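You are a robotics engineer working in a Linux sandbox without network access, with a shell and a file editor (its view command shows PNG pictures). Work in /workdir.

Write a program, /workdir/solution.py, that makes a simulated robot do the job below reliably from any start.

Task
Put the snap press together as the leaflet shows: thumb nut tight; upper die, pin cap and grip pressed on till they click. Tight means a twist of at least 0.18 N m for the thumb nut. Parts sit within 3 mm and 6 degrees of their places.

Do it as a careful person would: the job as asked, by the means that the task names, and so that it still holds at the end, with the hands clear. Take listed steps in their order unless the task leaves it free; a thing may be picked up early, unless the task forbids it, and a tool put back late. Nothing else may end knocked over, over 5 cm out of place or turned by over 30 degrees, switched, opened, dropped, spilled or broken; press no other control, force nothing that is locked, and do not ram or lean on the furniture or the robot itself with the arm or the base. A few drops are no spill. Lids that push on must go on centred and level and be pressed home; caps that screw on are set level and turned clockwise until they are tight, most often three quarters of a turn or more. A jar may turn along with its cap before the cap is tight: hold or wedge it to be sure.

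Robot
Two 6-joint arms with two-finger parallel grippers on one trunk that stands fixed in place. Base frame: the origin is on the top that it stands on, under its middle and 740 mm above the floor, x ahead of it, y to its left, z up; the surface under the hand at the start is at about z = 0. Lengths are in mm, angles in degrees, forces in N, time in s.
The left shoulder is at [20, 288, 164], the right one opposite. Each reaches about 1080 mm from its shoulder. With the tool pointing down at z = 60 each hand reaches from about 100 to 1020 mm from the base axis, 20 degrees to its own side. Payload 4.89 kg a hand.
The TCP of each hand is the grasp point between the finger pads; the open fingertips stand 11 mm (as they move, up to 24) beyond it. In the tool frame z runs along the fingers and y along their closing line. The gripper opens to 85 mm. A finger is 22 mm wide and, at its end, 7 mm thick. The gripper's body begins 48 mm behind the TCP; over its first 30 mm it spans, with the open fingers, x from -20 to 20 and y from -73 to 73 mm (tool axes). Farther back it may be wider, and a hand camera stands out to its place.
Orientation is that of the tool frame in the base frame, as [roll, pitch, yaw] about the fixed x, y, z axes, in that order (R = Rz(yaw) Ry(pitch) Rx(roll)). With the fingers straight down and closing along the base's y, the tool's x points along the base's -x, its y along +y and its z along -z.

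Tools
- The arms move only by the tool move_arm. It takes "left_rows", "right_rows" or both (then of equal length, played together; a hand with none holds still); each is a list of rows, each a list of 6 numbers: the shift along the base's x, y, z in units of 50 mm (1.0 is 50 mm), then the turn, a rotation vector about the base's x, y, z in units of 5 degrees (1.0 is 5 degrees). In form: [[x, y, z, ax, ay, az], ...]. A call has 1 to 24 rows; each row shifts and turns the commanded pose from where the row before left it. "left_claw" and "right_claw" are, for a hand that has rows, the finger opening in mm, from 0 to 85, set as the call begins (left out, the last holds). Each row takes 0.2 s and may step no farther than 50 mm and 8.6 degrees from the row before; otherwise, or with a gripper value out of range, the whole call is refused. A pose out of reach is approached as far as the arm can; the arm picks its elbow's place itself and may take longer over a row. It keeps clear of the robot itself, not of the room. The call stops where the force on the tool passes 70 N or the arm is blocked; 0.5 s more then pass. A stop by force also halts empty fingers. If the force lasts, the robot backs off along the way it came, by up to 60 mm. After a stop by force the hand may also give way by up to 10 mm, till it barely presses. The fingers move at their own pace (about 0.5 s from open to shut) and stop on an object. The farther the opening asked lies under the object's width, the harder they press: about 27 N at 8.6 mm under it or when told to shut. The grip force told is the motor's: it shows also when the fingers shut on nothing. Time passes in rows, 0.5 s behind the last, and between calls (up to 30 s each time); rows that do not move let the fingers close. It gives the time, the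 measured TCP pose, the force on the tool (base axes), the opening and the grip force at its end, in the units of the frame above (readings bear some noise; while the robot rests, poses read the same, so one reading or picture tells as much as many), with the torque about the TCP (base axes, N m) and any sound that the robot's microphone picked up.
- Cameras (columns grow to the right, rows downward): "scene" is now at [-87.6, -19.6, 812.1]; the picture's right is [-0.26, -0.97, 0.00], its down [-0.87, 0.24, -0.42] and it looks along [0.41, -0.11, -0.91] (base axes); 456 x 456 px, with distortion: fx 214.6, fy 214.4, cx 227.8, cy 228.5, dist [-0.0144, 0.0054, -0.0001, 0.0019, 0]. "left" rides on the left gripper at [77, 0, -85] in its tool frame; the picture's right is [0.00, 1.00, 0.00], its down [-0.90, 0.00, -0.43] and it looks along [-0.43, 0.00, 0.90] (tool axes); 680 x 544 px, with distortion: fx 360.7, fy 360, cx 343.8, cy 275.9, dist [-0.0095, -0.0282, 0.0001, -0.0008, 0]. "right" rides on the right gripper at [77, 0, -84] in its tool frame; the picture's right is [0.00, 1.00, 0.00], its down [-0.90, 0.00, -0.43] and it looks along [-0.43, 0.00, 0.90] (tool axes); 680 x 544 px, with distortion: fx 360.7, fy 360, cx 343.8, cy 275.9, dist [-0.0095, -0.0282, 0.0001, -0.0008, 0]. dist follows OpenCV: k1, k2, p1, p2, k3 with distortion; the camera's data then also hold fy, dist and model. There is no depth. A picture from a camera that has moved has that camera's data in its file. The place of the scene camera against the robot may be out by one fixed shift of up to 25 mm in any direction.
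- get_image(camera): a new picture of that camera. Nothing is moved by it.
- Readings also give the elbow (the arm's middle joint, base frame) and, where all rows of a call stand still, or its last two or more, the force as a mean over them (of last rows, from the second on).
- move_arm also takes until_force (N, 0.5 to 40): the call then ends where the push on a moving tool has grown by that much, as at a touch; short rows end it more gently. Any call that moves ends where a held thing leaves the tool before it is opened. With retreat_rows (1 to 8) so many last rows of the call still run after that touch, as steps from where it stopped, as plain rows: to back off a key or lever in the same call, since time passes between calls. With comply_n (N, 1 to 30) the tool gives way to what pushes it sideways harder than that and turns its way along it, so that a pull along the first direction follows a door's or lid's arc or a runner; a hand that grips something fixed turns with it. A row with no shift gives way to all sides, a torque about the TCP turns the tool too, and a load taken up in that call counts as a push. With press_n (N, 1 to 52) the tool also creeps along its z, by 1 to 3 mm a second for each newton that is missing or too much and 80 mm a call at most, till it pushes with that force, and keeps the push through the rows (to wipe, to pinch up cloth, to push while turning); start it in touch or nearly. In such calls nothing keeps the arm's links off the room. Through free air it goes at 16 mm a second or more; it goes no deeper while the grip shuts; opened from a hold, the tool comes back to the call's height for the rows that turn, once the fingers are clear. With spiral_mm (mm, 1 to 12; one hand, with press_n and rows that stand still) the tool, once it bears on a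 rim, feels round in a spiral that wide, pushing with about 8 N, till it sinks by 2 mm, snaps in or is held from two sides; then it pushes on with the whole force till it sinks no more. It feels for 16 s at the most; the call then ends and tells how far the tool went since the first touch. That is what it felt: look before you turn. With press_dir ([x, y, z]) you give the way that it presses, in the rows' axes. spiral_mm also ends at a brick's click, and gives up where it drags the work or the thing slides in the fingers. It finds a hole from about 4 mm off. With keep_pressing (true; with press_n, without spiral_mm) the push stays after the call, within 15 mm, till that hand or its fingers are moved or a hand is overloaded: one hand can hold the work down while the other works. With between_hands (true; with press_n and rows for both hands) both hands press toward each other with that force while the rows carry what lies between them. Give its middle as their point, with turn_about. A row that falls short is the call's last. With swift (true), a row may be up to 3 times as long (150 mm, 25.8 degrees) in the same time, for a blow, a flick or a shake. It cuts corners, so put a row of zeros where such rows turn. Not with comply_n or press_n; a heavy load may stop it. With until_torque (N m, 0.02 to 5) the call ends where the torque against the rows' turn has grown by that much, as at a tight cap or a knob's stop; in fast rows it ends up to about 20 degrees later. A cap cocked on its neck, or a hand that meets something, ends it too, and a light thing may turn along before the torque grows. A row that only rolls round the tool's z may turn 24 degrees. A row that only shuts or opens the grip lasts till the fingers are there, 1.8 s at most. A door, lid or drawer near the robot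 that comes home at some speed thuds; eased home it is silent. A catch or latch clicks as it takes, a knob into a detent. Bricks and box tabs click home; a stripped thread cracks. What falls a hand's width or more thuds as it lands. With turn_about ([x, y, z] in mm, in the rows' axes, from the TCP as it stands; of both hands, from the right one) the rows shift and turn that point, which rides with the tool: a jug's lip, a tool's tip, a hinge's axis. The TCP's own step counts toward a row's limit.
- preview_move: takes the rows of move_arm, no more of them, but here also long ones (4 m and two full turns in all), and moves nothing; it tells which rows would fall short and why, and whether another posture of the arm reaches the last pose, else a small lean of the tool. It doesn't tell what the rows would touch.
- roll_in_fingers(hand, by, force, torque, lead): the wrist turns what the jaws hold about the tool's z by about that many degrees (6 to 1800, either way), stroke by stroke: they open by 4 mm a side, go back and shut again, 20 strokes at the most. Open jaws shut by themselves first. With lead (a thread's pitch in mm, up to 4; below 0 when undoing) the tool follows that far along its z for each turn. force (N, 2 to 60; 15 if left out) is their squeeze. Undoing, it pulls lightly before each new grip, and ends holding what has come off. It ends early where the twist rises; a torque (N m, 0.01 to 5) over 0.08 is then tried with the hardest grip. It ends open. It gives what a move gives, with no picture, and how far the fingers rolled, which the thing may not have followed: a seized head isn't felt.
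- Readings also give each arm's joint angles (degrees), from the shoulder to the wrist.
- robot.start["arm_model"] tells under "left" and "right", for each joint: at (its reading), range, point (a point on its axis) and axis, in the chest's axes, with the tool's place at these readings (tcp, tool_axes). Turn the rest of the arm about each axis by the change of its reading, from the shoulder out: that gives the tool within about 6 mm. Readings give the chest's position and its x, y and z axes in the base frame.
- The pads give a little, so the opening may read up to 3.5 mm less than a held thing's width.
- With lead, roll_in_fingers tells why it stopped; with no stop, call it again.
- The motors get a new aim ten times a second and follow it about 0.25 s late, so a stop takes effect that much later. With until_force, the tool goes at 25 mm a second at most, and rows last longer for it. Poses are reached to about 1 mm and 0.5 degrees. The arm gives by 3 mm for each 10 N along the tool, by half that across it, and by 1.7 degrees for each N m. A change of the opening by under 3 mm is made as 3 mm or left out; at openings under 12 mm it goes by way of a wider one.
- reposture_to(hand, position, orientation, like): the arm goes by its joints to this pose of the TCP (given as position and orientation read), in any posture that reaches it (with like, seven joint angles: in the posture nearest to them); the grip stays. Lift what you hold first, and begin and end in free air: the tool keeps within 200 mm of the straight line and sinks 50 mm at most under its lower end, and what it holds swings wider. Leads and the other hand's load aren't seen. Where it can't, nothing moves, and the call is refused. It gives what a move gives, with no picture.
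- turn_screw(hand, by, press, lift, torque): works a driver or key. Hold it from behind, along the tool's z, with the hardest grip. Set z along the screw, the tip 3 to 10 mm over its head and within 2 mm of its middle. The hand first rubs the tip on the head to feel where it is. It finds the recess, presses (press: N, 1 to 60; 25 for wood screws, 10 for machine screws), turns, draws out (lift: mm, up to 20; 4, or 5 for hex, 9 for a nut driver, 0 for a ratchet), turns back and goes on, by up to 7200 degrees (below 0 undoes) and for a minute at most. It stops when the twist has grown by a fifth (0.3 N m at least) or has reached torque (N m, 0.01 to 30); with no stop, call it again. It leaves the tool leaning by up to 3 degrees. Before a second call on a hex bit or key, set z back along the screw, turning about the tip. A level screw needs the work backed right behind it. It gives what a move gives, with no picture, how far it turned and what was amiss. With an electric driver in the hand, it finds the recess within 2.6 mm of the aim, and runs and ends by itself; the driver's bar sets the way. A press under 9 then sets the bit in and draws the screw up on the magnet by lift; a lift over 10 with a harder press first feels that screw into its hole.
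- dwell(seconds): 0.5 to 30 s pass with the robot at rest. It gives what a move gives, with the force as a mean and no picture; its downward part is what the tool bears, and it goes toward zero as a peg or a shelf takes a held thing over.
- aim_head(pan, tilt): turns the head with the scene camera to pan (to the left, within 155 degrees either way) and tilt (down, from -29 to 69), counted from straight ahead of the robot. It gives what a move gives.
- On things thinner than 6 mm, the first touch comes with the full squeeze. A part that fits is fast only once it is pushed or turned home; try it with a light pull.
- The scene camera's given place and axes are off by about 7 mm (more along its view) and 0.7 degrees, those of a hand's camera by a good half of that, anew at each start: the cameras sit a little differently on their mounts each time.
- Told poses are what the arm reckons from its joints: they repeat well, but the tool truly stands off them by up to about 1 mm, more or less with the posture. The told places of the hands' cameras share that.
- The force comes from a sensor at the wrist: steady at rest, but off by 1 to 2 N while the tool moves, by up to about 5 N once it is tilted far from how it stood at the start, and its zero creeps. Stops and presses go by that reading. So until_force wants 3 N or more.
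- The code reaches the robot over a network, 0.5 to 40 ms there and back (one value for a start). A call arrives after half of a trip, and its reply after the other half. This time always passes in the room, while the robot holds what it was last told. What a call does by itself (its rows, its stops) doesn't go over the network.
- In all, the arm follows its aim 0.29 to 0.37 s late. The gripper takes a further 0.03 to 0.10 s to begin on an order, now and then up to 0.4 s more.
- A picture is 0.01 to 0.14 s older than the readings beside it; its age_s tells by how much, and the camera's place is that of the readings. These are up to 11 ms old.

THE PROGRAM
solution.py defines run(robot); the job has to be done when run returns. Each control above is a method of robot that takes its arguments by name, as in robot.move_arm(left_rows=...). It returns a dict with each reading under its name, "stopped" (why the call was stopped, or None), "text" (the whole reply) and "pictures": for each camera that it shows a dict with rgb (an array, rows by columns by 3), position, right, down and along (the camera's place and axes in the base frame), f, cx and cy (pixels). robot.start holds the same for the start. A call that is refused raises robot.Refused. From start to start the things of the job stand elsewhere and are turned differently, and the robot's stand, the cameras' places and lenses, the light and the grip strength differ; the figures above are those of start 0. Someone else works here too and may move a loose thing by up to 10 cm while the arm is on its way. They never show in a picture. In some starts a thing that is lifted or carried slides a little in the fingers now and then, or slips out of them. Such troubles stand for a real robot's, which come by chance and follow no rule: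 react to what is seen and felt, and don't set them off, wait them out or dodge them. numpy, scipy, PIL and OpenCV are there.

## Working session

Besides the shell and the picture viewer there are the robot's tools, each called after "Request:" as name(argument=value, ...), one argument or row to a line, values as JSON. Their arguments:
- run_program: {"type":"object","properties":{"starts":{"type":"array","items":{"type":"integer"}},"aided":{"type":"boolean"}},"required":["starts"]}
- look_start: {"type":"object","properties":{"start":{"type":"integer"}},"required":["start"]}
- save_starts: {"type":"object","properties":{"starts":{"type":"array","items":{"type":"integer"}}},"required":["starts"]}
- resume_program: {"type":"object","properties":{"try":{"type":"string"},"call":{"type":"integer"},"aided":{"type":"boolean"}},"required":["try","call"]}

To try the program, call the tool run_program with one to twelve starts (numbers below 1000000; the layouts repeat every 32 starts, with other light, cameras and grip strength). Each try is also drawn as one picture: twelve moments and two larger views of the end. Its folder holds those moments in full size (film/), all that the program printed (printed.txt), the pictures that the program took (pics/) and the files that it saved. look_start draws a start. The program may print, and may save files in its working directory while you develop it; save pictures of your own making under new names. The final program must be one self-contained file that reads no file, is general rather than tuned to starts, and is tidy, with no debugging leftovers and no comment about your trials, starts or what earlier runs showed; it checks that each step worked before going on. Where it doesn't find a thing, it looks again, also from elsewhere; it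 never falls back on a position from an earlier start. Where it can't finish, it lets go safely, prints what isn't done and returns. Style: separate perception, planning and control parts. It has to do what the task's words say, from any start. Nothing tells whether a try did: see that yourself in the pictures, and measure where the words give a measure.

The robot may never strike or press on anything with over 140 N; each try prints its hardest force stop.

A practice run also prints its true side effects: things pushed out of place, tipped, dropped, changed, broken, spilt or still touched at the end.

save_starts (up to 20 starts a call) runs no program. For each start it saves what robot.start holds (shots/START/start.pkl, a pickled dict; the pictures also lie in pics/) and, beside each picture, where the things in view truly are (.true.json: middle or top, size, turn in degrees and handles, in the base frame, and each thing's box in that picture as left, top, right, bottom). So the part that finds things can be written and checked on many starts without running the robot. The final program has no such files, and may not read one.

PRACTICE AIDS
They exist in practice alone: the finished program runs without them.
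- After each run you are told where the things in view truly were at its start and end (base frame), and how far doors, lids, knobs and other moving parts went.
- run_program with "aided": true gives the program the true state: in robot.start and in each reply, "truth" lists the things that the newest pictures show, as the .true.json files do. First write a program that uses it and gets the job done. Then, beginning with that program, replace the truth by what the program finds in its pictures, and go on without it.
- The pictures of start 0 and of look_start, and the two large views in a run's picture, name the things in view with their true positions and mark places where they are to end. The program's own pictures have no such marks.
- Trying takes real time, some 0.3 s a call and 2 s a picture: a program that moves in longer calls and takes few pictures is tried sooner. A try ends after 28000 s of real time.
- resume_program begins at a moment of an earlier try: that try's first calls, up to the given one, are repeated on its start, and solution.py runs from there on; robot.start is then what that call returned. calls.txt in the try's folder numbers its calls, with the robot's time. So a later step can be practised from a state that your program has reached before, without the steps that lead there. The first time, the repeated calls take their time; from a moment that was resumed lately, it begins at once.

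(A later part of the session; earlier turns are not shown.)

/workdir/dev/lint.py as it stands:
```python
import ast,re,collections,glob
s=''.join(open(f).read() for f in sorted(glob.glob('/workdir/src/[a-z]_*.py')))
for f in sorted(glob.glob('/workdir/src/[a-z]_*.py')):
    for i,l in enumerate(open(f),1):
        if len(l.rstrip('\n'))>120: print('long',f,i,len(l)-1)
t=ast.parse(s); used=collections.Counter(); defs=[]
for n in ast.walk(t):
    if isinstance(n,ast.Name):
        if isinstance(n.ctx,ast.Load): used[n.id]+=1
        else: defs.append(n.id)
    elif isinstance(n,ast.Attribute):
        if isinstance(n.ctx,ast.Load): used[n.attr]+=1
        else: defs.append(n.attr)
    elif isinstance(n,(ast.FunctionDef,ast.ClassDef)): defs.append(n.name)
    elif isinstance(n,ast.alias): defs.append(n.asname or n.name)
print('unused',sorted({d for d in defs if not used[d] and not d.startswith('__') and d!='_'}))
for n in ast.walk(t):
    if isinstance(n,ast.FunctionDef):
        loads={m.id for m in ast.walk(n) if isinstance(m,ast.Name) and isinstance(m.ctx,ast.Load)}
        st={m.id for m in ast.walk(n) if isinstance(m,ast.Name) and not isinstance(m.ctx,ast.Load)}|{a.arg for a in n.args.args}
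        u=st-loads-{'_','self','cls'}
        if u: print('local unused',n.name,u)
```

```bash
cd /workdir; ls; ls src dev; wc -l src/*.py; python3 dev/lint.py; ps aux | grep python | head
```

```text
dev
explore1.py
explore2.py
explore3.py
pics
runs
shots
solution.py
src
start0
tr.py
dev:
base.py
build.py
calib.pkl
calib2.pkl
collect.py
collect2.py
data.py
dims.py
dm.py
ed.py
fit.py
kin0.py
lib.py
lint.py
m_boards.py
m_fing.py
m_parts.py
m_press.py
mont.py
ortho.py
press_v.pkl
s
seg.sh
sum.sh
tri.py
wrap.py

src:
a_geometry.py
b_models.py
c_perception.py
d_planning.py
e_control.py
f_workshop.py
g_job.py
   378 src/a_geometry.py
   277 src/b_models.py
   606 src/c_perception.py
   494 src/d_planning.py
   171 src/e_control.py
   369 src/f_workshop.py
   439 src/g_job.py
  2734 total
unused ['run']
local unused contour {'eye'}
agent    21612  0.0  0.0   4320  2608 ?        S    14:19   0:00 grep python
```

```bash
cd /workdir; cat src/g_job.py
```

```text
ATTEMPTS = 9
SEEN_WELL = 0.3
TIGHT, FIRM = 0.24, 0.42
SEAT_PLAY = 3.5
SEAT_PLAYS = {"thumb nut": 1.2, "return spring": 2.5}


class Assembly:
    """The steps of the leaflet.

    stance is the tool pose that was last tried.  When a step keeps failing,
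    the room that the camera took there is shunned, so that the plan changes.
    When there is no plan, daring tells how much closer the hands may come to things.
    """

    def __init__(self, shop):
        self.shop = shop
        self.clicked = set()
        self.stance, self.shunned, self.daring = SAME, Solids(), 0
        self.taken_at = {}

    # --- Places

    def braces(self, helper, name, place, obstacles):
        back, point = BACKS[name]
        return braces(helper.side, carry(self.shop.things[back].pose, point), -place.way, obstacles)

    def place_of(self, name):
        """Where a part is to be let go; for the nut that is the start of the thread."""
        shop, part = self.shop, PARTS[name]
        seat = part.seat @ shift(0, 0, THREAD_LENGTH * (name == "thumb nut"))
        place = Place(shop.things[part.host], seat, seat[:3, 2] * part.lead)
        if name not in BACKS:
            return place
        return replace(place, helpers={
            shop.other(helper).side: arm_solids(helper.side, brace, 0).moved(SAME, -14)
            for helper in shop.hands.values()
            for brace in itertools.islice(self.braces(helper, name, place, shop.obstacles()), 1)})

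    def obstacles(self, hand, thing):
        return self.shop.lasting_obstacles(hand, thing).moved(SAME, self.daring) + self.shunned

    def suited(self, hand, place):
        """A place as turned to suit the way the load is held, or None if there is no such turn."""
        obstacles = self.obstacles(hand, hand.load).moved(SAME, 1)
        setting = plan_seat(hand.load.name, hand.side, hand.handle, hand.held, place, obstacles)
        return setting and setting[1]

    def next_move(self, thing, fringe, place):
        shop = self.shop
        near = shop.nearest_hand(thing.centre)
        obstacles = {hand.side: self.obstacles(hand, thing) for hand in (near, shop.other(near))}
        if move := plan_move(thing, fringe, place, shop.stopovers(thing), obstacles):
            return move
        if len(self.shunned.rows):
            self.shunned = Solids()
        elif self.daring < 2:
            self.daring += 1
        else:
            raise Trouble(f"there is no way to take the {thing.name}")
        return self.next_move(thing, fringe, place)

    def sits(self, name, place):
        thing = self.shop.things[name]
        if name == "thumb nut" and thing.is_near(place.pose @ shift(0, 0, -THREAD_LENGTH * 0.7), 3, 6):
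            return True
        return self.is_at(thing, place.pose) and (name not in BACKS or name in self.clicked)

    def is_at(self, thing, pose):
        """What has clicked is home on its host, and may have swung with it."""
        return thing.is_near(pose, *((8, 10) if thing.name in self.clicked else (3, 6)))

    # --- Taking parts and letting them go

    def pick(self, hand, thing, handle, grasp, views, lift):
        shop = self.shop
        self.stance = thing.pose @ grasp
        shop.travel(hand, thing.pose @ grasp, handle.width + PICK_PLAY)
        for _ in range(2):
            views.append(shop.look(hand))
            if not follow_up(thing, views, shop.known):
                raise Trouble(f"the {thing.name} has been moved")
            hand.creep(thing.pose @ grasp)
            hand.settle(thing.pose @ grasp)
        hand.grip()
        if thing.name not in self.taken_at or thing.centre[2] < PLATE_TOP:
            self.taken_at[thing.name] = hand.pose
        hand.load, hand.handle = thing, handle
        hand.held = as_gripped(thing.model, handle, inverse(hand.pose) @ thing.pose)
        if not hand.holds or hand.feel(shift(*lift) @ hand.pose, 12):
            self.release(hand)
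            raise Trouble(f"the {thing.name} didn't come with the fingers")

    def release(self, hand):
        thing = hand.load
        thing.pose = hand.pose @ hand.held
        hand.load = None
        hand.rest(1, claw=max(hand.opening, hand.handle.width) + RELEASE_PLAY)
        self.shop.withdraw(hand)

    def lay_down(self, hand, spots=()):
        """Puts the load down at the first of these places, or of any others, that suits the way it is held.

        Failing that, the hand feels its way back down to where it took the load.
        """
        shop = self.shop
        origin = Place(shop.press, shop.on_press(self.taken_at[hand.load.name] @ hand.held), 70 * UP)
        spots = itertools.chain(spots, shop.stopovers(hand.load))
        spot = next(filter(None, (self.suited(hand, spot) for spot in spots)), origin)
        self.stance = hand.carrying(spot.poised)
        shop.travel(hand, self.stance)
        self.slide(hand, spot, 4)
        self.release(hand)

    def fetch(self, name, place):
        """Gives a hand that holds a part in a way that suits its place, or None if the part sits there already."""
        shop = self.shop
        for _ in range(5):
            for hand in shop.hands.values():
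                if hand.load and hand.load.name == name and self.suited(hand, place):
                    return hand
                if hand.load:
                    self.lay_down(hand)
            views, thing = shop.locate(name), shop.things[name]
            if name == "return spring" and thing.pose[2, 2] < -0.3:
                thing.pose = thing.about_centre(turn(180, 0, 0)).pose
            if self.sits(name, place):
                return None
            side, handle, grasp, goal = self.next_move(thing, fringe_of(thing, views, shop.known), place)
            self.pick(shop.hands[side], thing, handle, grasp, views, place.way_back(thing))
            if goal is not place:
                self.lay_down(shop.hands[side], [goal])
        raise Trouble(f"the {name} can't be taken in a way that suits its place")

    # --- Lining up

    def gauge(self, hand, place, views, on_the_way):
        """Measures how the load sits in the fingers, and where its host is, most of all where they are to meet.

        The first view is the hand's own; if that shows little of the load, the one taken on the way stands in.
        """
        shop, thing, host, known = self.shop, hand.load, place.host, self.shop.known
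        shop.track_press(views, shop.other(hand))
        pinch = hand.pose @ shift(0, 0, fingertip(hand.opening) - 8)
        load = sightings(thing, views, known)
        earlier = on_the_way.carried_to(hand.pose, *load[0][1:])
        if len(edge_grades([earlier])) > 1.5 * len(edge_grades(load[:1])):
            load[0] = earlier
        follow_slip(thing, pinch, load)
        press, mate = shop.press.at(shop.press.pose), host.at(host.pose)
        seen = sightings(press, views, known) + load
        freedoms = [(thing, IN_FINGERS, pinch), (press, (1, 1, 0.5, 0.05, 0.05, 0.5))]
        if host is not shop.press:
            seen += sightings(mate, views, known)
            freedoms.append((mate, (0.7, 0.7, 0.7, 1.5, 1.5, 0 if host.model.is_round else 1.5), host.pose))
        fit(seen, freedoms + [(view, BETWEEN_ARMS) for view in views[1:]], (10, 6, 4, 3, 2, 2), place.poised[:3, 3])
        if sharpness(load) > SEEN_WELL:
            hand.held = inverse(hand.pose) @ thing.pose
            shop.move_press(press.pose)
            if host is not shop.press:
                host.pose = mate.pose

    def measure(self, hand, place, on_the_way):
        """Has both hands look at the load by its place."""
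        shop, thing = self.shop, hand.load
        views = [shop.look(hand)]
        at_seat = arm_solids(hand.side, hand.carrying(place.pose), hand.opening + RELEASE_PLAY)
        eyes = [thing.centre + hand.pose[:3, :3] @ way for way in ((1, 0, 0), (1, 0, 1), (0, 0, 1), (1, 0, -1))]
        for _ in range(2):
            views += shop.look_at(shop.other(hand), thing, eyes, (170, 210, 260), (75, 60, 45, 30), at_seat)
            eyes = [views[-1].eye]
        self.gauge(hand, place, views, on_the_way)

    def line_up(self, hand, place):
        """Brings the load before its place and measures it there; gives the place as turned to suit the grasp."""
        for _ in range(3):
            turned = self.suited(hand, place)
            if turned is None:
                break
            self.stance = hand.carrying(turned.poised)
            self.shop.travel(hand, hand.carrying(turned.poised))
            on_the_way = self.shop.look(hand)
            if hand.feel(hand.carrying(turned.poised)):
                hand.line(shift(*-8 * turned.way) @ hand.pose, 4)
            self.measure(hand, turned, on_the_way)
            if hand.load.at(hand.pose @ hand.held).is_near(turned.poised, 5, 5):
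                hand.settle(hand.carrying(turned.poised))
                return turned
        raise Trouble(f"the {hand.load.name} can't be lined up as it is held")

    # --- Putting parts in

    def depth_left(self, hand, place):
        return (place.pose - hand.pose @ hand.held)[:3, 3] @ place.way

    def slide(self, hand, place, force=6):
        """Moves the load along its way in till it meets something; gives how far it is from the seat."""
        hand.line(shift(*2.5 * place.way) @ hand.carrying(place.pose), 2.5, until_force=force)
        return self.depth_left(hand, place)

    def back_off(self, hand, place):
        """Draws the load back the way it went in; tells whether it came."""
        hand.aim = start = hand.pose
        stuck = hand.feel(shift(*(self.depth_left(hand, place) - np.linalg.norm(place.entry)) * place.way) @ start)
        if stuck:
            hand.line(start, 5)
        return not stuck

    def insert(self, hand, place):
        """Slides the load up to its seat; where it catches, it feels round for the way in."""
        for _ in range(4):
            caught = self.slide(hand, place)
            if caught < SEAT_PLAYS.get(hand.load.name, SEAT_PLAY):
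                return
            hand.play([hand.aim] * 2, press_n=8, press_dir=place.way.tolist(), spiral_mm=3)
            left = self.depth_left(hand, place)
            if left > caught - 1.2:
                break
            place = place.at(shift(*left * place.way) @ hand.pose @ hand.held)
        if left > SEAT_PLAY:
            raise Trouble(f"the {hand.load.name} doesn't go in")

    def insert_lever(self, hand, place):
        """Lowers the lever into the fork; where it catches on a cheek, it tries a little to the side."""
        for aside in (0, 0.6, -0.6, 0, 1.1, -1.1, 1.6, -1.6, 2.1, -2.1):
            tried = place.at(place.pose @ shift(aside, 0, 0))
            hand.settle(hand.carrying(tried.poised))
            if self.slide(hand, tried, 4) < SEAT_PLAY:
                return
        raise Trouble("the press lever doesn't go in")

    def brace(self, hand, place):
        """Sets the other hand's shut fingertips behind what takes this one's load."""
        shop, helper = self.shop, self.shop.other(hand)
        obstacles = shop.space(helper).obstacles + arm_solids(hand.side, hand.carrying(place.pose), hand.opening)
        brace = next(self.braces(helper, hand.load.name, place, obstacles), None)
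        if brace is None:
            raise Trouble(f"there is no room for both hands at the {hand.load.name}")
        poised = hand.aim
        helper.rest(1, claw=0)
        shop.travel(helper, brace)
        helper.creep(brace)
        if not np.allclose(hand.aim, poised):
            shop.travel(hand, poised, give_way=False)
            hand.creep(poised)
        if not helper.line(shift(*-(BRACE_LEAD + 9) * place.way) @ brace, 1.5, until_force=3):
            raise Trouble(f"the {helper.side} hand has missed the {BACKS[hand.load.name][0]}")

    def press_home(self, hand, place):
        """Pushes the load on against the other hand till it clicks."""
        self.brace(hand, place)
        helper, way = self.shop.other(hand), place.way
        stay, free, clicks = helper.pose, hand.force, hand.clicks
        self.insert(hand, place)
        while hand.clicks == clicks and (free - hand.force) @ way < 36 and self.depth_left(hand, place) > -5:
            yielded = (helper.pose - stay)[:3, 3] @ way
            drive({hand: [shift(*way) @ hand.aim] * 3, helper: [shift(*-(0.5 + yielded) * way) @ helper.aim] * 3})
        if hand.clicks > clicks:
            self.clicked.add(hand.load.name)
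        drive({hand: [hand.pose] * 2, helper: [shift(*share * way) @ stay for share in (0, 3)]})
        if hand.load.name not in self.clicked:
            raise Trouble(f"the {hand.load.name} doesn't click")

    def straighten(self, hand, lever):
        """Swings the lever, by the grip on it, into the middle of the play that it has in the fork."""
        pivot = self.shop.press.pose @ PARTS[lever.name].seat
        x, y, _ = carry(inverse(pivot) @ hand.pose @ hand.held, hand.load.model.centre)
        hand.feel(pivot @ turn(0, 0, -math.degrees(math.atan2(x, -y))) @ inverse(pivot) @ hand.pose)
        lever.pose = pivot

    def inspect(self, name, pose):
        """Makes sure, from two sides or more, that a part which was let go has this pose."""
        shop, thing = self.shop, self.shop.things[name]
        views, believed, on_press = [shop.look(hand) for hand in shop.hands.values()], thing.pose, shop.on_press(pose)
        for hand in (*shop.hands.values(), *shop.hands.values(), None):
            thing.pose, press = believed, shop.press.at(shop.press.pose)
            freedoms = [(thing, (2, 2, 2, 1.5, 1.5, 0 if thing.model.is_round else 1.5)), (press, (2, 2, 0, 0, 0, 1))]
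            fit(sightings(thing, views, shop.known) + sightings(press, views, shop.known),
                freedoms + [(view, BETWEEN_ARMS) for view in views], (6, 4, 3, 2))
            sights = [view.eye - thing.centre for view in views
                      if sharpness(sightings(thing, [view], shop.known)) > SEEN_WELL]
            if (any(20 < angle_between(*pair) < 160 for pair in itertools.combinations(sights, 2))
                    and self.is_at(thing, press.pose @ on_press)):
                shop.move_press(press.pose, but=name)
                return
            if hand:
                views += shop.look_at(hand, thing, [view.eye for view in views], tilts=(70, 50, 30))
        raise Trouble(f"the {name} doesn't sit at its place")

    def mount(self, name):
        """Puts a part on the press."""
        place = self.place_of(name)
        hand = self.fetch(name, place)
        if hand is None:
            return
        place = self.line_up(hand, place)
        put_in = self.press_home if name in BACKS else self.insert_lever if name == "press lever" else self.insert
        try:
            put_in(hand, place)
        except Trouble:
            if name in self.clicked or not hand.holds or not self.back_off(hand, place):
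                self.release(hand)
            raise
        if name == "lever grip":
            self.straighten(hand, place.host)
        self.release(hand)
        self.shop.withdraw(self.shop.other(hand))
        self.inspect(name, place.pose)

    # --- The thumb nut

    def stroke(self, hand, poses, twist):
        """Turns the nut through these poses and goes back.

        Gives the angle after which the twist was reached or the nut stood tight (infinite if neither),
        and how far aside the nut seems to be from where it was taken to be.
        """
        free = hand.force
        hand.grip()
        if abs(hand.opening - KNURL.width) > 3.5:
            hand.rest(1, claw=KNURL.width + RELEASE_PLAY)
            raise Trouble("the fingers missed the thumb nut")
        push = hand.force - free
        reached = hand.play(poses[1:], until_torque=twist)
        push, borne = push + hand.force, hand.twist
        hand.rest(1, claw=KNURL.width + RELEASE_PLAY)
        push, borne = push - hand.force, borne - hand.twist
        got_to = np.argmin([angle_between(pose[:3, 1], hand.pose[:3, 1]) for pose in poses])
        hand.play(poses[got_to::-1])
        angle = got_to * angle_between(poses[0][:3, 1], poses[1][:3, 1])
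        return angle if reached or abs(borne) > TIGHT else math.inf, push * (0.06, 0.06, 0)

    def tighten(self, name):
        """Screws the nut down till it resists from the start of a stroke, then firmly home."""
        shop = self.shop
        nut, seat = shop.things[name], shop.press.pose @ PARTS[name].seat
        hand, poses = max(((hand, plan_stroke(hand.side, seat, self.obstacles(hand, nut)))
                           for hand in shop.hands.values()), key=lambda plan: len(plan[1]))
        if len(poses) < 7:
            self.shunned = Solids()
            raise Trouble(f"there is no room to turn the {name}")
        self.stance = poses[0]
        shop.travel(hand, poses[0], KNURL.width + RELEASE_PLAY)
        hand.creep(poses[0])
        resisted = 0
        for _ in range(4000 // (STROKE_STEP * (len(poses) - 1))):
            angle, aside = self.stroke(hand, poses, TIGHT)
            poses = [shift(*aside) @ pose for pose in poses]
            hand.play(poses[:1])
            resisted = resisted + 1 if angle < 40 else max(resisted - 1, 0)
            slow = [between(a, b, share / 4) for a, b in zip(poses[:6], poses[1:]) for share in range(4)]
            if angle < 40 and self.stroke(hand, slow, FIRM)[0] < math.inf or resisted == 5:
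                nut.pose = seat
                shop.withdraw(hand)
                self.inspect(name, seat)
                return
        raise Trouble(f"the {name} doesn't get tight")

    # --- The whole

    def recover(self):
        """Brings both hands into free air; they open on what they have lost or what holds fast."""
        for hand in self.shop.hands.values():
            hand.relax()
            if hand.load and not (hand.holds and attempt(self.shop.withdraw, hand)):
                self.release(hand)
            self.shop.withdraw(hand)

    def empty_hands(self):
        self.recover()
        for hand in self.shop.hands.values():
            if hand.load:
                self.lay_down(hand)

    def review(self):
        """Takes a fresh look at the bench, and strikes the last parts off the list if they no longer sit."""
        shop = self.shop
        self.empty_hands()
        shop.look_round()
        for name in shop.mounted[::-1]:
            try:
                self.inspect(name, shop.things[name].pose)
                return
            except Trouble:
                shop.mounted.remove(name)

    def step(self, name, failures):
        """Does a step of the leaflet that has failed so many times before."""
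        if failures:
            self.recover()
            self.shop.check_press()
        self.daring = 0
        if failures < 2:
            self.shunned = Solids()
        else:
            self.shunned += Box((70, 110), (-22, 22), (-125, -80), frame=self.stance).solid
        self.mount(name)
        if name == "thumb nut":
            self.tighten(name)
        self.shop.mounted.append(name)

    def assemble(self):
        """Follows the leaflet till it is done or a step keeps failing."""
        failures = collections.Counter()
        for name in iter(self.shop.next_part, None):
            if failures[name] == ATTEMPTS:
                return
            if not attempt(self.step, name, failures[name]):
                failures[name] += 1
                if failures[name] in (3, 6):
                    attempt(self.review)

    def stand_clear(self):
        """Puts down what is still held, and takes the hands away from the press."""
        attempt(self.empty_hands)
        for hand in self.shop.hands.values():
            attempt(self.shop.park, hand)


def attempt(action, *arguments):
    """Tells whether an action went through; if not, prints why."""
    try:
        action(*arguments)
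        return True
    except Exception as trouble:
        print(f"Trouble: {trouble}.")
        return False


def run(robot):
    shop = Workshop(robot)
    job = Assembly(shop)
    if any(attempt(shop.survey) for _ in range(3)):
        job.assemble()
        job.stand_clear()
    left = [name for name in PARTS if name not in shop.mounted]
    print("Not done: " + ", ".join(left) + "." if left else "The snap press is put together.")
```

```bash
cd /workdir; cat src/f_workshop.py src/e_control.py
```

```text
# =============================================================================
# The job
# =============================================================================

FOUND, SURE = 0.42, 0.55
PRESS_SHARPNESS = 0.3
LEAFLET_ZONE = Box((455, 800), (-700, 400), (0, 290)).solid
UNSEEN = LEAFLET_ZONE + Box((120, 460), (-700, 700), (0, 110)).solid


class Workshop:
    """What is known of the bench, and the two hands that look at it and move over it."""

    def __init__(self, robot):
        readings = dict(robot.start)
        self.hands = {side: Hand(robot, side, readings) for side in SIDES}
        self.things = {}
        self.mounted = []
        self.misses = collections.Counter()
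        self.ruled_out = collections.defaultdict(list)
        self.clutter = UNSEEN

    @property
    def known(self):
        for hand in self.hands.values():
            if hand.load:
                hand.load.pose = hand.pose @ hand.held
        return list(self.things.values())

    @property
    def press(self):
        return self.things["press"]

    @property
    def boards(self):
        return [self.things[name] for name in ("small board", "lever board") if name in self.things]

    @property
    def loose(self):
        return [thing for thing in self.known if thing.name in PARTS and thing.name not in self.mounted]

    @property
    def bench_ends(self):
        return BENCH_ENDS.solids.moved(shift(0, self.press.pose[1, 3], 0)) if "press" in self.things else Solids()

    def on_press(self, pose):
        """A pose as told in the frame of the press."""
        return inverse(self.press.pose) @ pose

    def move_press(self, pose, but=None):
        """Notes a new pose of the press, and with it of all that is mounted on it."""
        move = pose @ inverse(self.press.pose)
        for name in {"press", "press board", *self.mounted} - {but}:
            self.things[name].pose = move @ self.things[name].pose

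    def next_part(self):
        return next((name for name in PARTS if name not in self.mounted), None)

    def other(self, hand):
        return next(other for other in self.hands.values() if other is not hand)

    def nearest_hand(self, point):
        return self.hands["left" if point[1] > self.press.pose[1, 3] else "right"]

    def obstacles(self, *without):
        things = solids_of(thing for thing in self.known if thing not in without)
        return ROOM.solids + self.bench_ends + self.clutter + things

    def lasting_obstacles(self, hand, *without):
        """What is in a hand's way even when the other one has made room."""
        other = self.other(hand)
        return self.obstacles(*without) + arm_solids(other.side, self.parking(other), FULL_OPENING)

    def stopovers(self, thing):
        return stopovers(thing, self.press, self.boards, self.obstacles(thing))

    def space(self, hand, opening=None):
        other = self.other(hand)
        obstacles = self.obstacles(hand.load) + arm_solids(other.side, other.pose, other.opening)
        load = placed(hand.held, hand.load.model.balls) if hand.load else Shape.balls
        return Space(hand.side, obstacles, hand.opening if opening is None else opening, load=load)

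    # --- Moving

    def way_out(self, hand):
        return self.space(hand).eased(hand.pose).way_out(hand.pose, hand.reaches)

    def withdraw(self, hand):
        """Takes a hand straight out into free air; where it meets something, it goes back and tries another way.

        If it has no way out, the other hand leaves first, unless that one holds a part.
        """
        other, out = self.other(hand), self.way_out(hand)
        if out is None and not other.load and self.way_out(other) is not None:
            self.goes(other, self.parking(other))
            out = self.way_out(hand)
        start, back = hand.pose, hand.pose @ shift(0, 0, -30)
        if out is not None and np.allclose(out, start):
            return
        for goal in (out, shift(0, 0, 20) @ back, back, shift(0, 0, 30) @ start):
            if goal is not None and (goal is out or hand.reaches(goal)):
                hand.aim = hand.pose
                if not hand.feel(goal):
                    return
                hand.line(start, 5)
        raise Trouble(f"the {hand.side} hand is caught")

    def parking(self, hand):
        """The tool pose at which a hand is out of the other one's way."""
        return shift(500, self.press.pose[1, 3] + 430 * SIDES[hand.side], 400) @ leaning(180, 0)

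    def crosses(self, hand, goal, opening):
        """Takes a hand through free air, its fingers no wider apart than need be; tells whether there was a way."""
        if opening < hand.opening - 1 and self.space(hand, opening).hand_gap(hand.pose) > AMPLE_GAP:
            hand.rest(1, opening)
        if not any(map(hand.follow, self.space(hand).routes(hand.pose, goal))):
            return False
        if abs(opening - hand.opening) > 1 and not hand.load:
            hand.rest(1, opening)
        return True

    def goes(self, hand, goal, claw=None):
        """Takes a hand to a pose, or to the free air straight before it; tells whether there was a way."""
        other, opening = self.other(hand), hand.opening if claw is None else claw
        beside = Space(hand.side, arm_solids(other.side, other.pose, other.opening), opening)
        end, joints = self.space(hand, opening).way_out(goal), arm_joints(hand.side, goal, LIMP)
        if end is None or joints is None or beside.gap(joints) < 4:
            return False
        self.withdraw(hand)
        return self.crosses(hand, end, opening)

    def park(self, hand):
        """Takes a hand out of the way; if the other one bars it, that one goes first."""
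        if not self.goes(hand, self.parking(hand)):
            self.goes(self.other(hand), self.parking(self.other(hand)))
            self.travel(hand, self.parking(hand), give_way=False)

    def travel(self, hand, goal, claw=None, give_way=True):
        """Takes a hand to a pose, or to the free air straight before it; the other hand may have to give way."""
        if self.goes(hand, goal, claw):
            return
        if not give_way:
            raise Trouble(f"the {hand.side} arm finds no free way")
        self.park(self.other(hand))
        self.travel(hand, goal, claw, give_way=False)

    # --- Looking

    def look(self, hand):
        picture = hand.picture()
        grippers = [Thing(each.side, hand_model(round(each.opening), each is not hand), each.pose)
                    for each in self.hands.values()]
        return View(picture, hand.camera, grippers, Thing("pads", pad_model(hand.opening), hand.pose))

    def look_from(self, hand, choices, keep_off=Solids()):
        """A view from the first of these tool poses that the hand can get to, in a list."""
        space = Space(hand.side, self.space(hand).obstacles + keep_off, FULL_OPENING, load=BETWEEN_FINGERS)
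        for pose in itertools.islice(filter(space.admits, choices), 4):
            if self.crosses(hand, pose, FULL_OPENING):
                return [self.look(hand)]
        return []

    def look_towards(self, hand, target, distance, heading, tilt):
        """A view of a place from about this distance and direction, in a list."""
        self.withdraw(hand)
        changes = sorted(itertools.product((0, 40), (0, -15, 15, -30, 30), (0, -10, 10)), key=np.linalg.norm)
        return self.look_from(hand, (viewpoint(target, *np.add((distance, heading, tilt), change))
                                     for change in changes))

    def look_at(self, hand, thing, eyes=(), distances=(170, 230), tilts=(40, 25), keep_off=Solids()):
        """The view of a thing that adds most to those from these places, in a list."""
        self.withdraw(hand)
        other = self.other(hand)
        blockers = (solids_of(each for each in self.known if each.name != thing.name).grown(-1) + self.clutter
                    + arm_solids(other.side, other.pose, other.opening))
        return self.look_from(hand, viewpoints(hand.side, hand.pose, thing, blockers, eyes, distances, tilts), keep_off)

    def sweep(self, hand):
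        """Views of the hand's half of the bench."""
        side = SIDES[hand.side]
        target = self.press.pose[:3, 3] + (0, 280 * side, 10)
        self.park(self.other(hand))
        return self.look_towards(hand, target, 330, 0, 30) + self.look_towards(hand, target, 330, 90 * side, 25)

    def circle(self, hand):
        """Views of the press from three sides."""
        target = self.press.pose[:3, 3] + 100 * UP
        return [view for distance, heading, tilt in ((270, 20, 20), (250, 80, 50), (250, 140, 35))
                for view in self.look_towards(hand, target, distance, -heading * SIDES[hand.side], tilt)]

    def add(self, name, model, views, region, upright_only=False, merit=FOUND):
        """Searches views for a thing, and keeps it if it is found."""
        tried = self.homes(name) + [thing.pose for thing in self.known if thing.name == name]
        results = search(Thing(name, model, SAME), views, self.known, region, upright_only, tried)
        if results and results[0][0] > merit:
            self.things[name] = results[0][1]
        return name in self.things

    def find_press(self):
        views = []
        for ahead, aside, tilt in ((330, 240, 0), (300, 170, 15), (380, 280, 0)):
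            for side, hand in self.hands.items():
                views += self.look_towards(hand, (ahead, aside * SIDES[side], 0), 440, 0, tilt)
            if self.add("press", PRESS, views, ((200, 480), (-300, 300), (PRESS.centre[2],) * 2), True):
                self.things["press board"] = Thing("press board", PRESS_BOARD, self.press.pose)
                return views
        raise Trouble("the press is not to be seen")

    def survey(self):
        """Finds the press, learns how the cameras sit, and takes stock of the bench."""
        self.things, self.clutter = {}, UNSEEN
        for hand in self.hands.values():
            hand.aim = hand.pose
            hand.line(shift(0, 0, 350 - hand.pose[2, 3]) @ hand.pose, 40)
        views, close = self.find_press(), []
        for hand in self.hands.values():
            views += self.sweep(hand)
            close += self.circle(hand)
        if not calibrate(self.press, close, self.known):
            raise Trouble("the pictures of the press don't agree")
        self.things["press board"].pose = self.press.pose
        for view in views:
            view.refresh()
        self.take_stock(views + close)

    def look_round(self):
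        """Looks anew at the press and the bench."""
        views, close = [], []
        for hand in self.hands.values():
            views += self.sweep(hand)
            close += self.circle(hand)
        self.track_press(close, self.hands["right"])
        self.take_stock(views + close)

    def take_stock(self, views):
        """Finds the leaflet, the boards, the loose parts and what else is in the way."""
        middle = self.press.pose[1, 3]
        at_home = [name for name in NESTED
                   if name not in self.mounted and (name not in self.things or self.is_at_home(self.things[name]))]
        for name, model, ahead in (("leaflet", LEAFLET, (450, 650)), ("small board", SMALL_BOARD, (220, 460)),
                                   ("lever board", LEVER_BOARD, (220, 460))):
            self.add(name, model, views, (ahead, (middle - 420, middle + 420), (model.centre[2],) * 2), True, 0.48)
        self.things.update({name: Thing(name, MODELS[name], home) for name in at_home for home in self.homes(name)})
        for name in sorted(PARTS, key=lambda name: (MODELS[name].colour == "wire", -MODELS[name].radius)):
            if name not in self.mounted and not (name in at_home and name in self.things):
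                self.add(name, MODELS[name], views, ((150, 490), (middle - 500, middle + 450), (8, 44)))
        self.clutter = heaps(views, self.known)
        if "leaflet" not in self.things:
            self.clutter += LEAFLET_ZONE

    def track_press(self, views, hand):
        """Corrects the pose of the press as the arm of the first view reckons; if it is gone, this hand seeks it."""
        press = self.press.at(shift(*self.press.pose[:2, 3], 0) @ turn(0, 0, rotation_vector(self.press.pose)[2]))
        seen = sightings(press, views, self.known)
        if len(edge_grades(seen)) < 20:
            return
        fit(seen, [(press, (3, 3, 0.7, 0.1, 0.1, 1.5))] + [(view, BETWEEN_ARMS) for view in views[1:]],
            (10, 6, 4, 3, 2))
        if sharpness(seen) > PRESS_SHARPNESS:
            self.move_press(press.pose)
            return
        x, y, z = press.centre
        views = [view for heading in (0, -60 * SIDES[hand.side])
                 for view in self.look_towards(hand, (x, y, z), 400, heading, 25)]
        others = [thing for thing in self.known if thing.name not in ("press board", *self.mounted)]
        for merit, found in search(press, views, others, ((x - 130, x + 130), (y - 130, y + 130), (z, z)), True)[:1]:
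            if merit > FOUND:
                self.move_press(found.pose)
        raise Trouble("the press has been moved")

    def check_press(self):
        """Has a free hand make sure, from well away, that the press is where it is thought to be."""
        for hand in self.hands.values():
            if not hand.load and (views := self.look_at(hand, self.press, distances=(300, 360), tilts=(35, 20))):
                self.track_press(views, hand)
                return

    def guesses(self, name, views):
        """Yields places to look for a part at: where it was, round about in these views, then anywhere."""
        thing, middle = Thing(name, MODELS[name], SAME), self.press.pose[1, 3]
        if name in self.things:
            thing = self.things.pop(name)
            thing.pose = landed(thing, self.obstacles())
            yield thing
            x, y, _ = thing.centre
            around = (x - 130, x + 130), (y - 130, y + 130), (8, 44)
            yield from candidates(search(thing, views, self.known, around, ruled_out=self.ruled_out[name]), 1)
        first = self.nearest_hand(thing.centre)
        views = []
        for hand in (first, self.other(first)):
            views += self.sweep(hand) + self.circle(hand)
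            everywhere = (0, 720), (middle - 640, middle + 640), (8, 44)
            certain = [other for other in self.known if other not in self.loose or self.is_at_home(other)]
            results = search(thing, views, certain, everywhere, tried=self.homes(name), ruled_out=self.ruled_out[name])
            yield from candidates(results, 3)

    def homes(self, name):
        """The pose of a part on its board, in a list, if it has a place there."""
        board, home = HOMES.get(name, (None, None))
        return [self.things[board].pose @ home] if board in self.things else []

    def is_at_home(self, thing):
        return any(thing.is_near(home, 7, 10) for home in self.homes(thing.name))

    def rivals(self, thing):
        """The other loose parts that are believed to be where this one is."""
        return [other for other in self.loose if np.linalg.norm(other.centre - thing.centre) < 12]

    def least_merit(self, thing):
        """Grey parts have many look-alikes, so they have to show better, till they have been missed a few times."""
        doubtful = thing.model.colour == "grey" and not self.is_at_home(thing)
        return FOUND + doubtful * 0.03 * max(3 - self.misses[thing.name], 0)

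    def finds(self, name):
        """Yields (merit, thing, views) for what looks like a part from close by; stops when one is sure."""
        seen = []
        for guess in self.guesses(name, seen):
            self.ruled_out[name].append(guess)
            for again in (False, True):
                views = self.close_ups(guess)
                seen += views
                if len(views) < 2:
                    break
                region = [(middle - reach, middle + reach) for middle, reach in zip(guess.centre, (20, 20, 12))]
                known = [other for other in self.known if other not in self.rivals(guess)]
                merit, guess = search(guess, views, known, region, tried=[guess.pose, *self.homes(name)])[0]
                if merit < 0.3:
                    break
                if merit > self.least_merit(guess):
                    yield merit, guess, views
                    if merit > SURE or self.is_at_home(guess) or (again and guess.model.is_round):
                        return

    def locate(self, name):
        """Finds a loose part afresh; gives the views that show it.

        After a miss it turns to other places, and after the next one it begins anew.
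        """
        last = {name: self.things[name]} if name in self.things else {}
        if self.misses[name] % 2 == 0:
            self.ruled_out[name].clear()
        for _, thing, views in by_score(self.finds(name), 1):
            for rival in self.rivals(thing):
                del self.things[rival.name]
            self.things[name] = thing
            self.clutter = self.clutter.without(thing.balls, 15)
            self.ruled_out[name].clear()
            return views
        self.things.update(last)
        self.misses[name] += 1
        raise Trouble(f"the {name} is not to be found")

    def close_ups(self, guess):
        """Two views of where a part is thought to be; they also correct the pose of the board that it is on."""
        self.things[guess.name], views = guess, []
        first = self.nearest_hand(guess.centre)
        for hand, alone in itertools.product((first, self.other(first)), (False, False, True, True)):
            if len(views) < 2:
                if alone:
                    self.goes(self.other(hand), self.parking(self.other(hand)))
                views += self.look_at(hand, guess, [view.eye for view in views],
                                      (170, 230) if guess.model.radius < 50 else (210, 260))
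        for board in self.boards:
            if np.linalg.norm(board.centre - guess.centre) < board.model.radius + 30:
                fit(sightings(board, views, self.known), [(board, (1, 1, 0, 0, 0, 0.5))])
        del self.things[guess.name]
        return views


# =============================================================================
# Control
# =============================================================================

def fits_a_row(a, b):
    return np.linalg.norm((b - a)[:3, 3]) < 46 and np.linalg.norm(rotation_vector(b @ inverse(a))) < 8.4


def rows_through(poses):
    return np.round([[*(b - a)[:3, 3] / 50, *rotation_vector(b @ inverse(a)) / 5]
                     for a, b in zip(poses, poses[1:])], 5).tolist()


def drive(ways, claws=None, **options):
    """Runs hands through their poses, a row for each; tells whether a touch that was asked for ended it."""
    leader = next(iter(ways))
    for first in range(0, len(ways[leader]), 24):
        parts = {hand: poses[first:first + 24] for hand, poses in ways.items()}
        call = {hand.side + "_rows": rows_through([hand.aim] + part) for hand, part in parts.items()}
        call.update({hand.side + "_claw": float(np.clip(claw, 0, FULL_OPENING))
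                     for hand, claw in (claws or {}).items() if claw is not None})
        reply = leader.robot.move_arm(**call, **options)
        leader.readings.update(reply)
        stop = reply["stopped"]
        for hand, part in parts.items():
            hand.aim = part[-1]
            hand.clicks += any(sound in str(reply.get("heard")) for sound in ("click", "snap"))
            short = f"{hand.side} hand out of reach" in reply["text"]
            if short and not stop and hand.strays(3):
                stop = "fell short of its aim"
            if short or stop or "press_n" in options:
                hand.aim = hand.pose
        if stop and "left the tool" in stop:
            raise Trouble("the part has slipped out of the fingers")
        if stop and "asked" not in stop and "spiral_mm" not in options:
            raise Trouble(f"the {leader.side} arm {stop}")
        if stop:
            return True
    return False


class Hand:
    """One arm with its gripper and camera.

    aim is the pose that the arm is being told to keep; in contact it lies
    beyond the measured pose by as much as the arm gives.  load is the thing in
    the fingers, handle where they hold it, and held its pose in the tool frame.
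    """

    def __init__(self, robot, side, readings):
        self.robot, self.side, self.readings = robot, side, readings
        self.camera = Camera()
        self.aim = self.pose
        self.load, self.handle, self.held = None, None, SAME
        self.clicks = 0

    @property
    def pose(self):
        pose = shift(*self.readings[self.side + "_position"])
        pose[:3, :3] = Rotation.from_euler("xyz", self.readings[self.side + "_orientation"], degrees=True).as_matrix()
        return pose

    @property
    def opening(self):
        return float(np.clip(self.readings[self.side + "_opening"], 0, FULL_OPENING + 1))

    @property
    def force(self):
        return np.array(self.readings[self.side + "_contact_force"], float)

    @property
    def twist(self):
        """The torque on the tool about the vertical, in N m."""
        return self.readings[self.side + "_wrist_torque"][2]

    @property
    def holds(self):
        """Whether the fingers are as far apart as their load is wide."""
        return abs(self.opening - self.handle.width) < 3.5

    def carrying(self, pose):
        """The tool pose that puts the load at this pose."""
        return pose @ inverse(self.held)

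    def picture(self):
        self.rest(1)
        return self.robot.get_image(camera=self.side)["pictures"][self.side]

    def play(self, poses, claw=None, **options):
        return drive({self: poses}, {self: claw}, **options)

    def line(self, goal, step=25.0, **options):
        """Moves straight to a pose, by so many mm a row."""
        count = max(np.linalg.norm(goal[:3, 3] - self.aim[:3, 3]) / step,
                    np.linalg.norm(rotation_vector(goal @ inverse(self.aim))) / min(7, 2 * step), 0.5)
        return self.play([between(self.aim, goal, share) for share in spread(0, 1, 1 / count)[1:]], **options)

    def feel(self, goal, force=8):
        """Moves slowly to a pose; tells whether it met something on the way."""
        behind = self.force @ unit((goal - self.aim)[:3, 3])
        return self.line(goal, 5, until_force=force + float(np.clip(behind - 3, 0, 25)))

    def creep(self, goal):
        """Moves slowly to a pose, on a way that should be free."""
        if self.feel(goal):
            raise Trouble(f"the {self.side} hand touched something on its way")

    def relax(self):
        """Gives way to whatever the hand is pushing or pulling on."""
        for _ in range(4):
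            self.aim = self.pose
            self.rest(3)
            if np.linalg.norm(self.force) < 10:
                return
            self.line(shift(*5 * unit(self.force)) @ self.pose, 3)

    def rest(self, rows=2, claw=None):
        """Stands still, so that the fingers finish moving and the force is a mean."""
        self.play([self.aim] * rows, claw)

    def strays(self, by):
        """Whether the measured pose is off the aim by more than so many mm or degrees."""
        error = inverse(self.aim) @ self.pose
        return max(np.linalg.norm(error[:3, 3]), np.linalg.norm(rotation_vector(error))) > by

    def settle(self, goal):
        """In free air: brings the measured pose to a goal.

        The arm doesn't follow very small steps, so it comes anew from a little way off.
        """
        for _ in range(3):
            if np.allclose(self.aim, goal) and not self.strays(0.5):
                break
            if self.strays(0.5):
                self.aim = between(self.aim, self.pose, 1 if self.strays(1.2) else 0.6)
            self.play([between(self.aim, goal, 0.5) @ shift(0, 0, -1.5), goal @ shift(0, 0, -1.5), goal, goal])

    def grip(self):
        """Shuts the fingers and waits till they have stopped."""
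        self.rest(1, claw=0)
        for _ in range(3):
            if self.readings[self.side + "_grip_force"] > 15:
                break
            self.rest(2)

    def would_follow(self, poses):
        """Whether the robot would take the hand through these poses; it keeps its arms clear of itself."""
        rows = rows_through([self.aim] + poses[::-math.ceil(len(poses) / 24)][::-1])
        return "fall short" not in self.robot.preview_move(**{self.side + "_rows": rows})["text"]

    def reaches(self, goal):
        return self.would_follow([between(self.aim, goal, share / 8) for share in range(1, 9)])

    def follow(self, postures):
        """Travels through postures that were planned from where the arm stands; tells whether the robot would."""
        if self.strays(1.2):
            self.aim = self.pose
        poses = [self.aim]
        for a, b in zip(postures, postures[1:]):
            for count in range(1, 200) if np.any(a != b) else ():
                leg = [arm_chain(self.side, a + (b - a) * step / count)[0] for step in range(1, count + 1)]
                if all(map(fits_a_row, poses[-1:] + leg, leg)):
                    poses += leg + leg[-1:]
                    break
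        poses = poses[1:-1] or poses
        if not self.would_follow(poses):
            return False
        self.play(poses)
        return True
```

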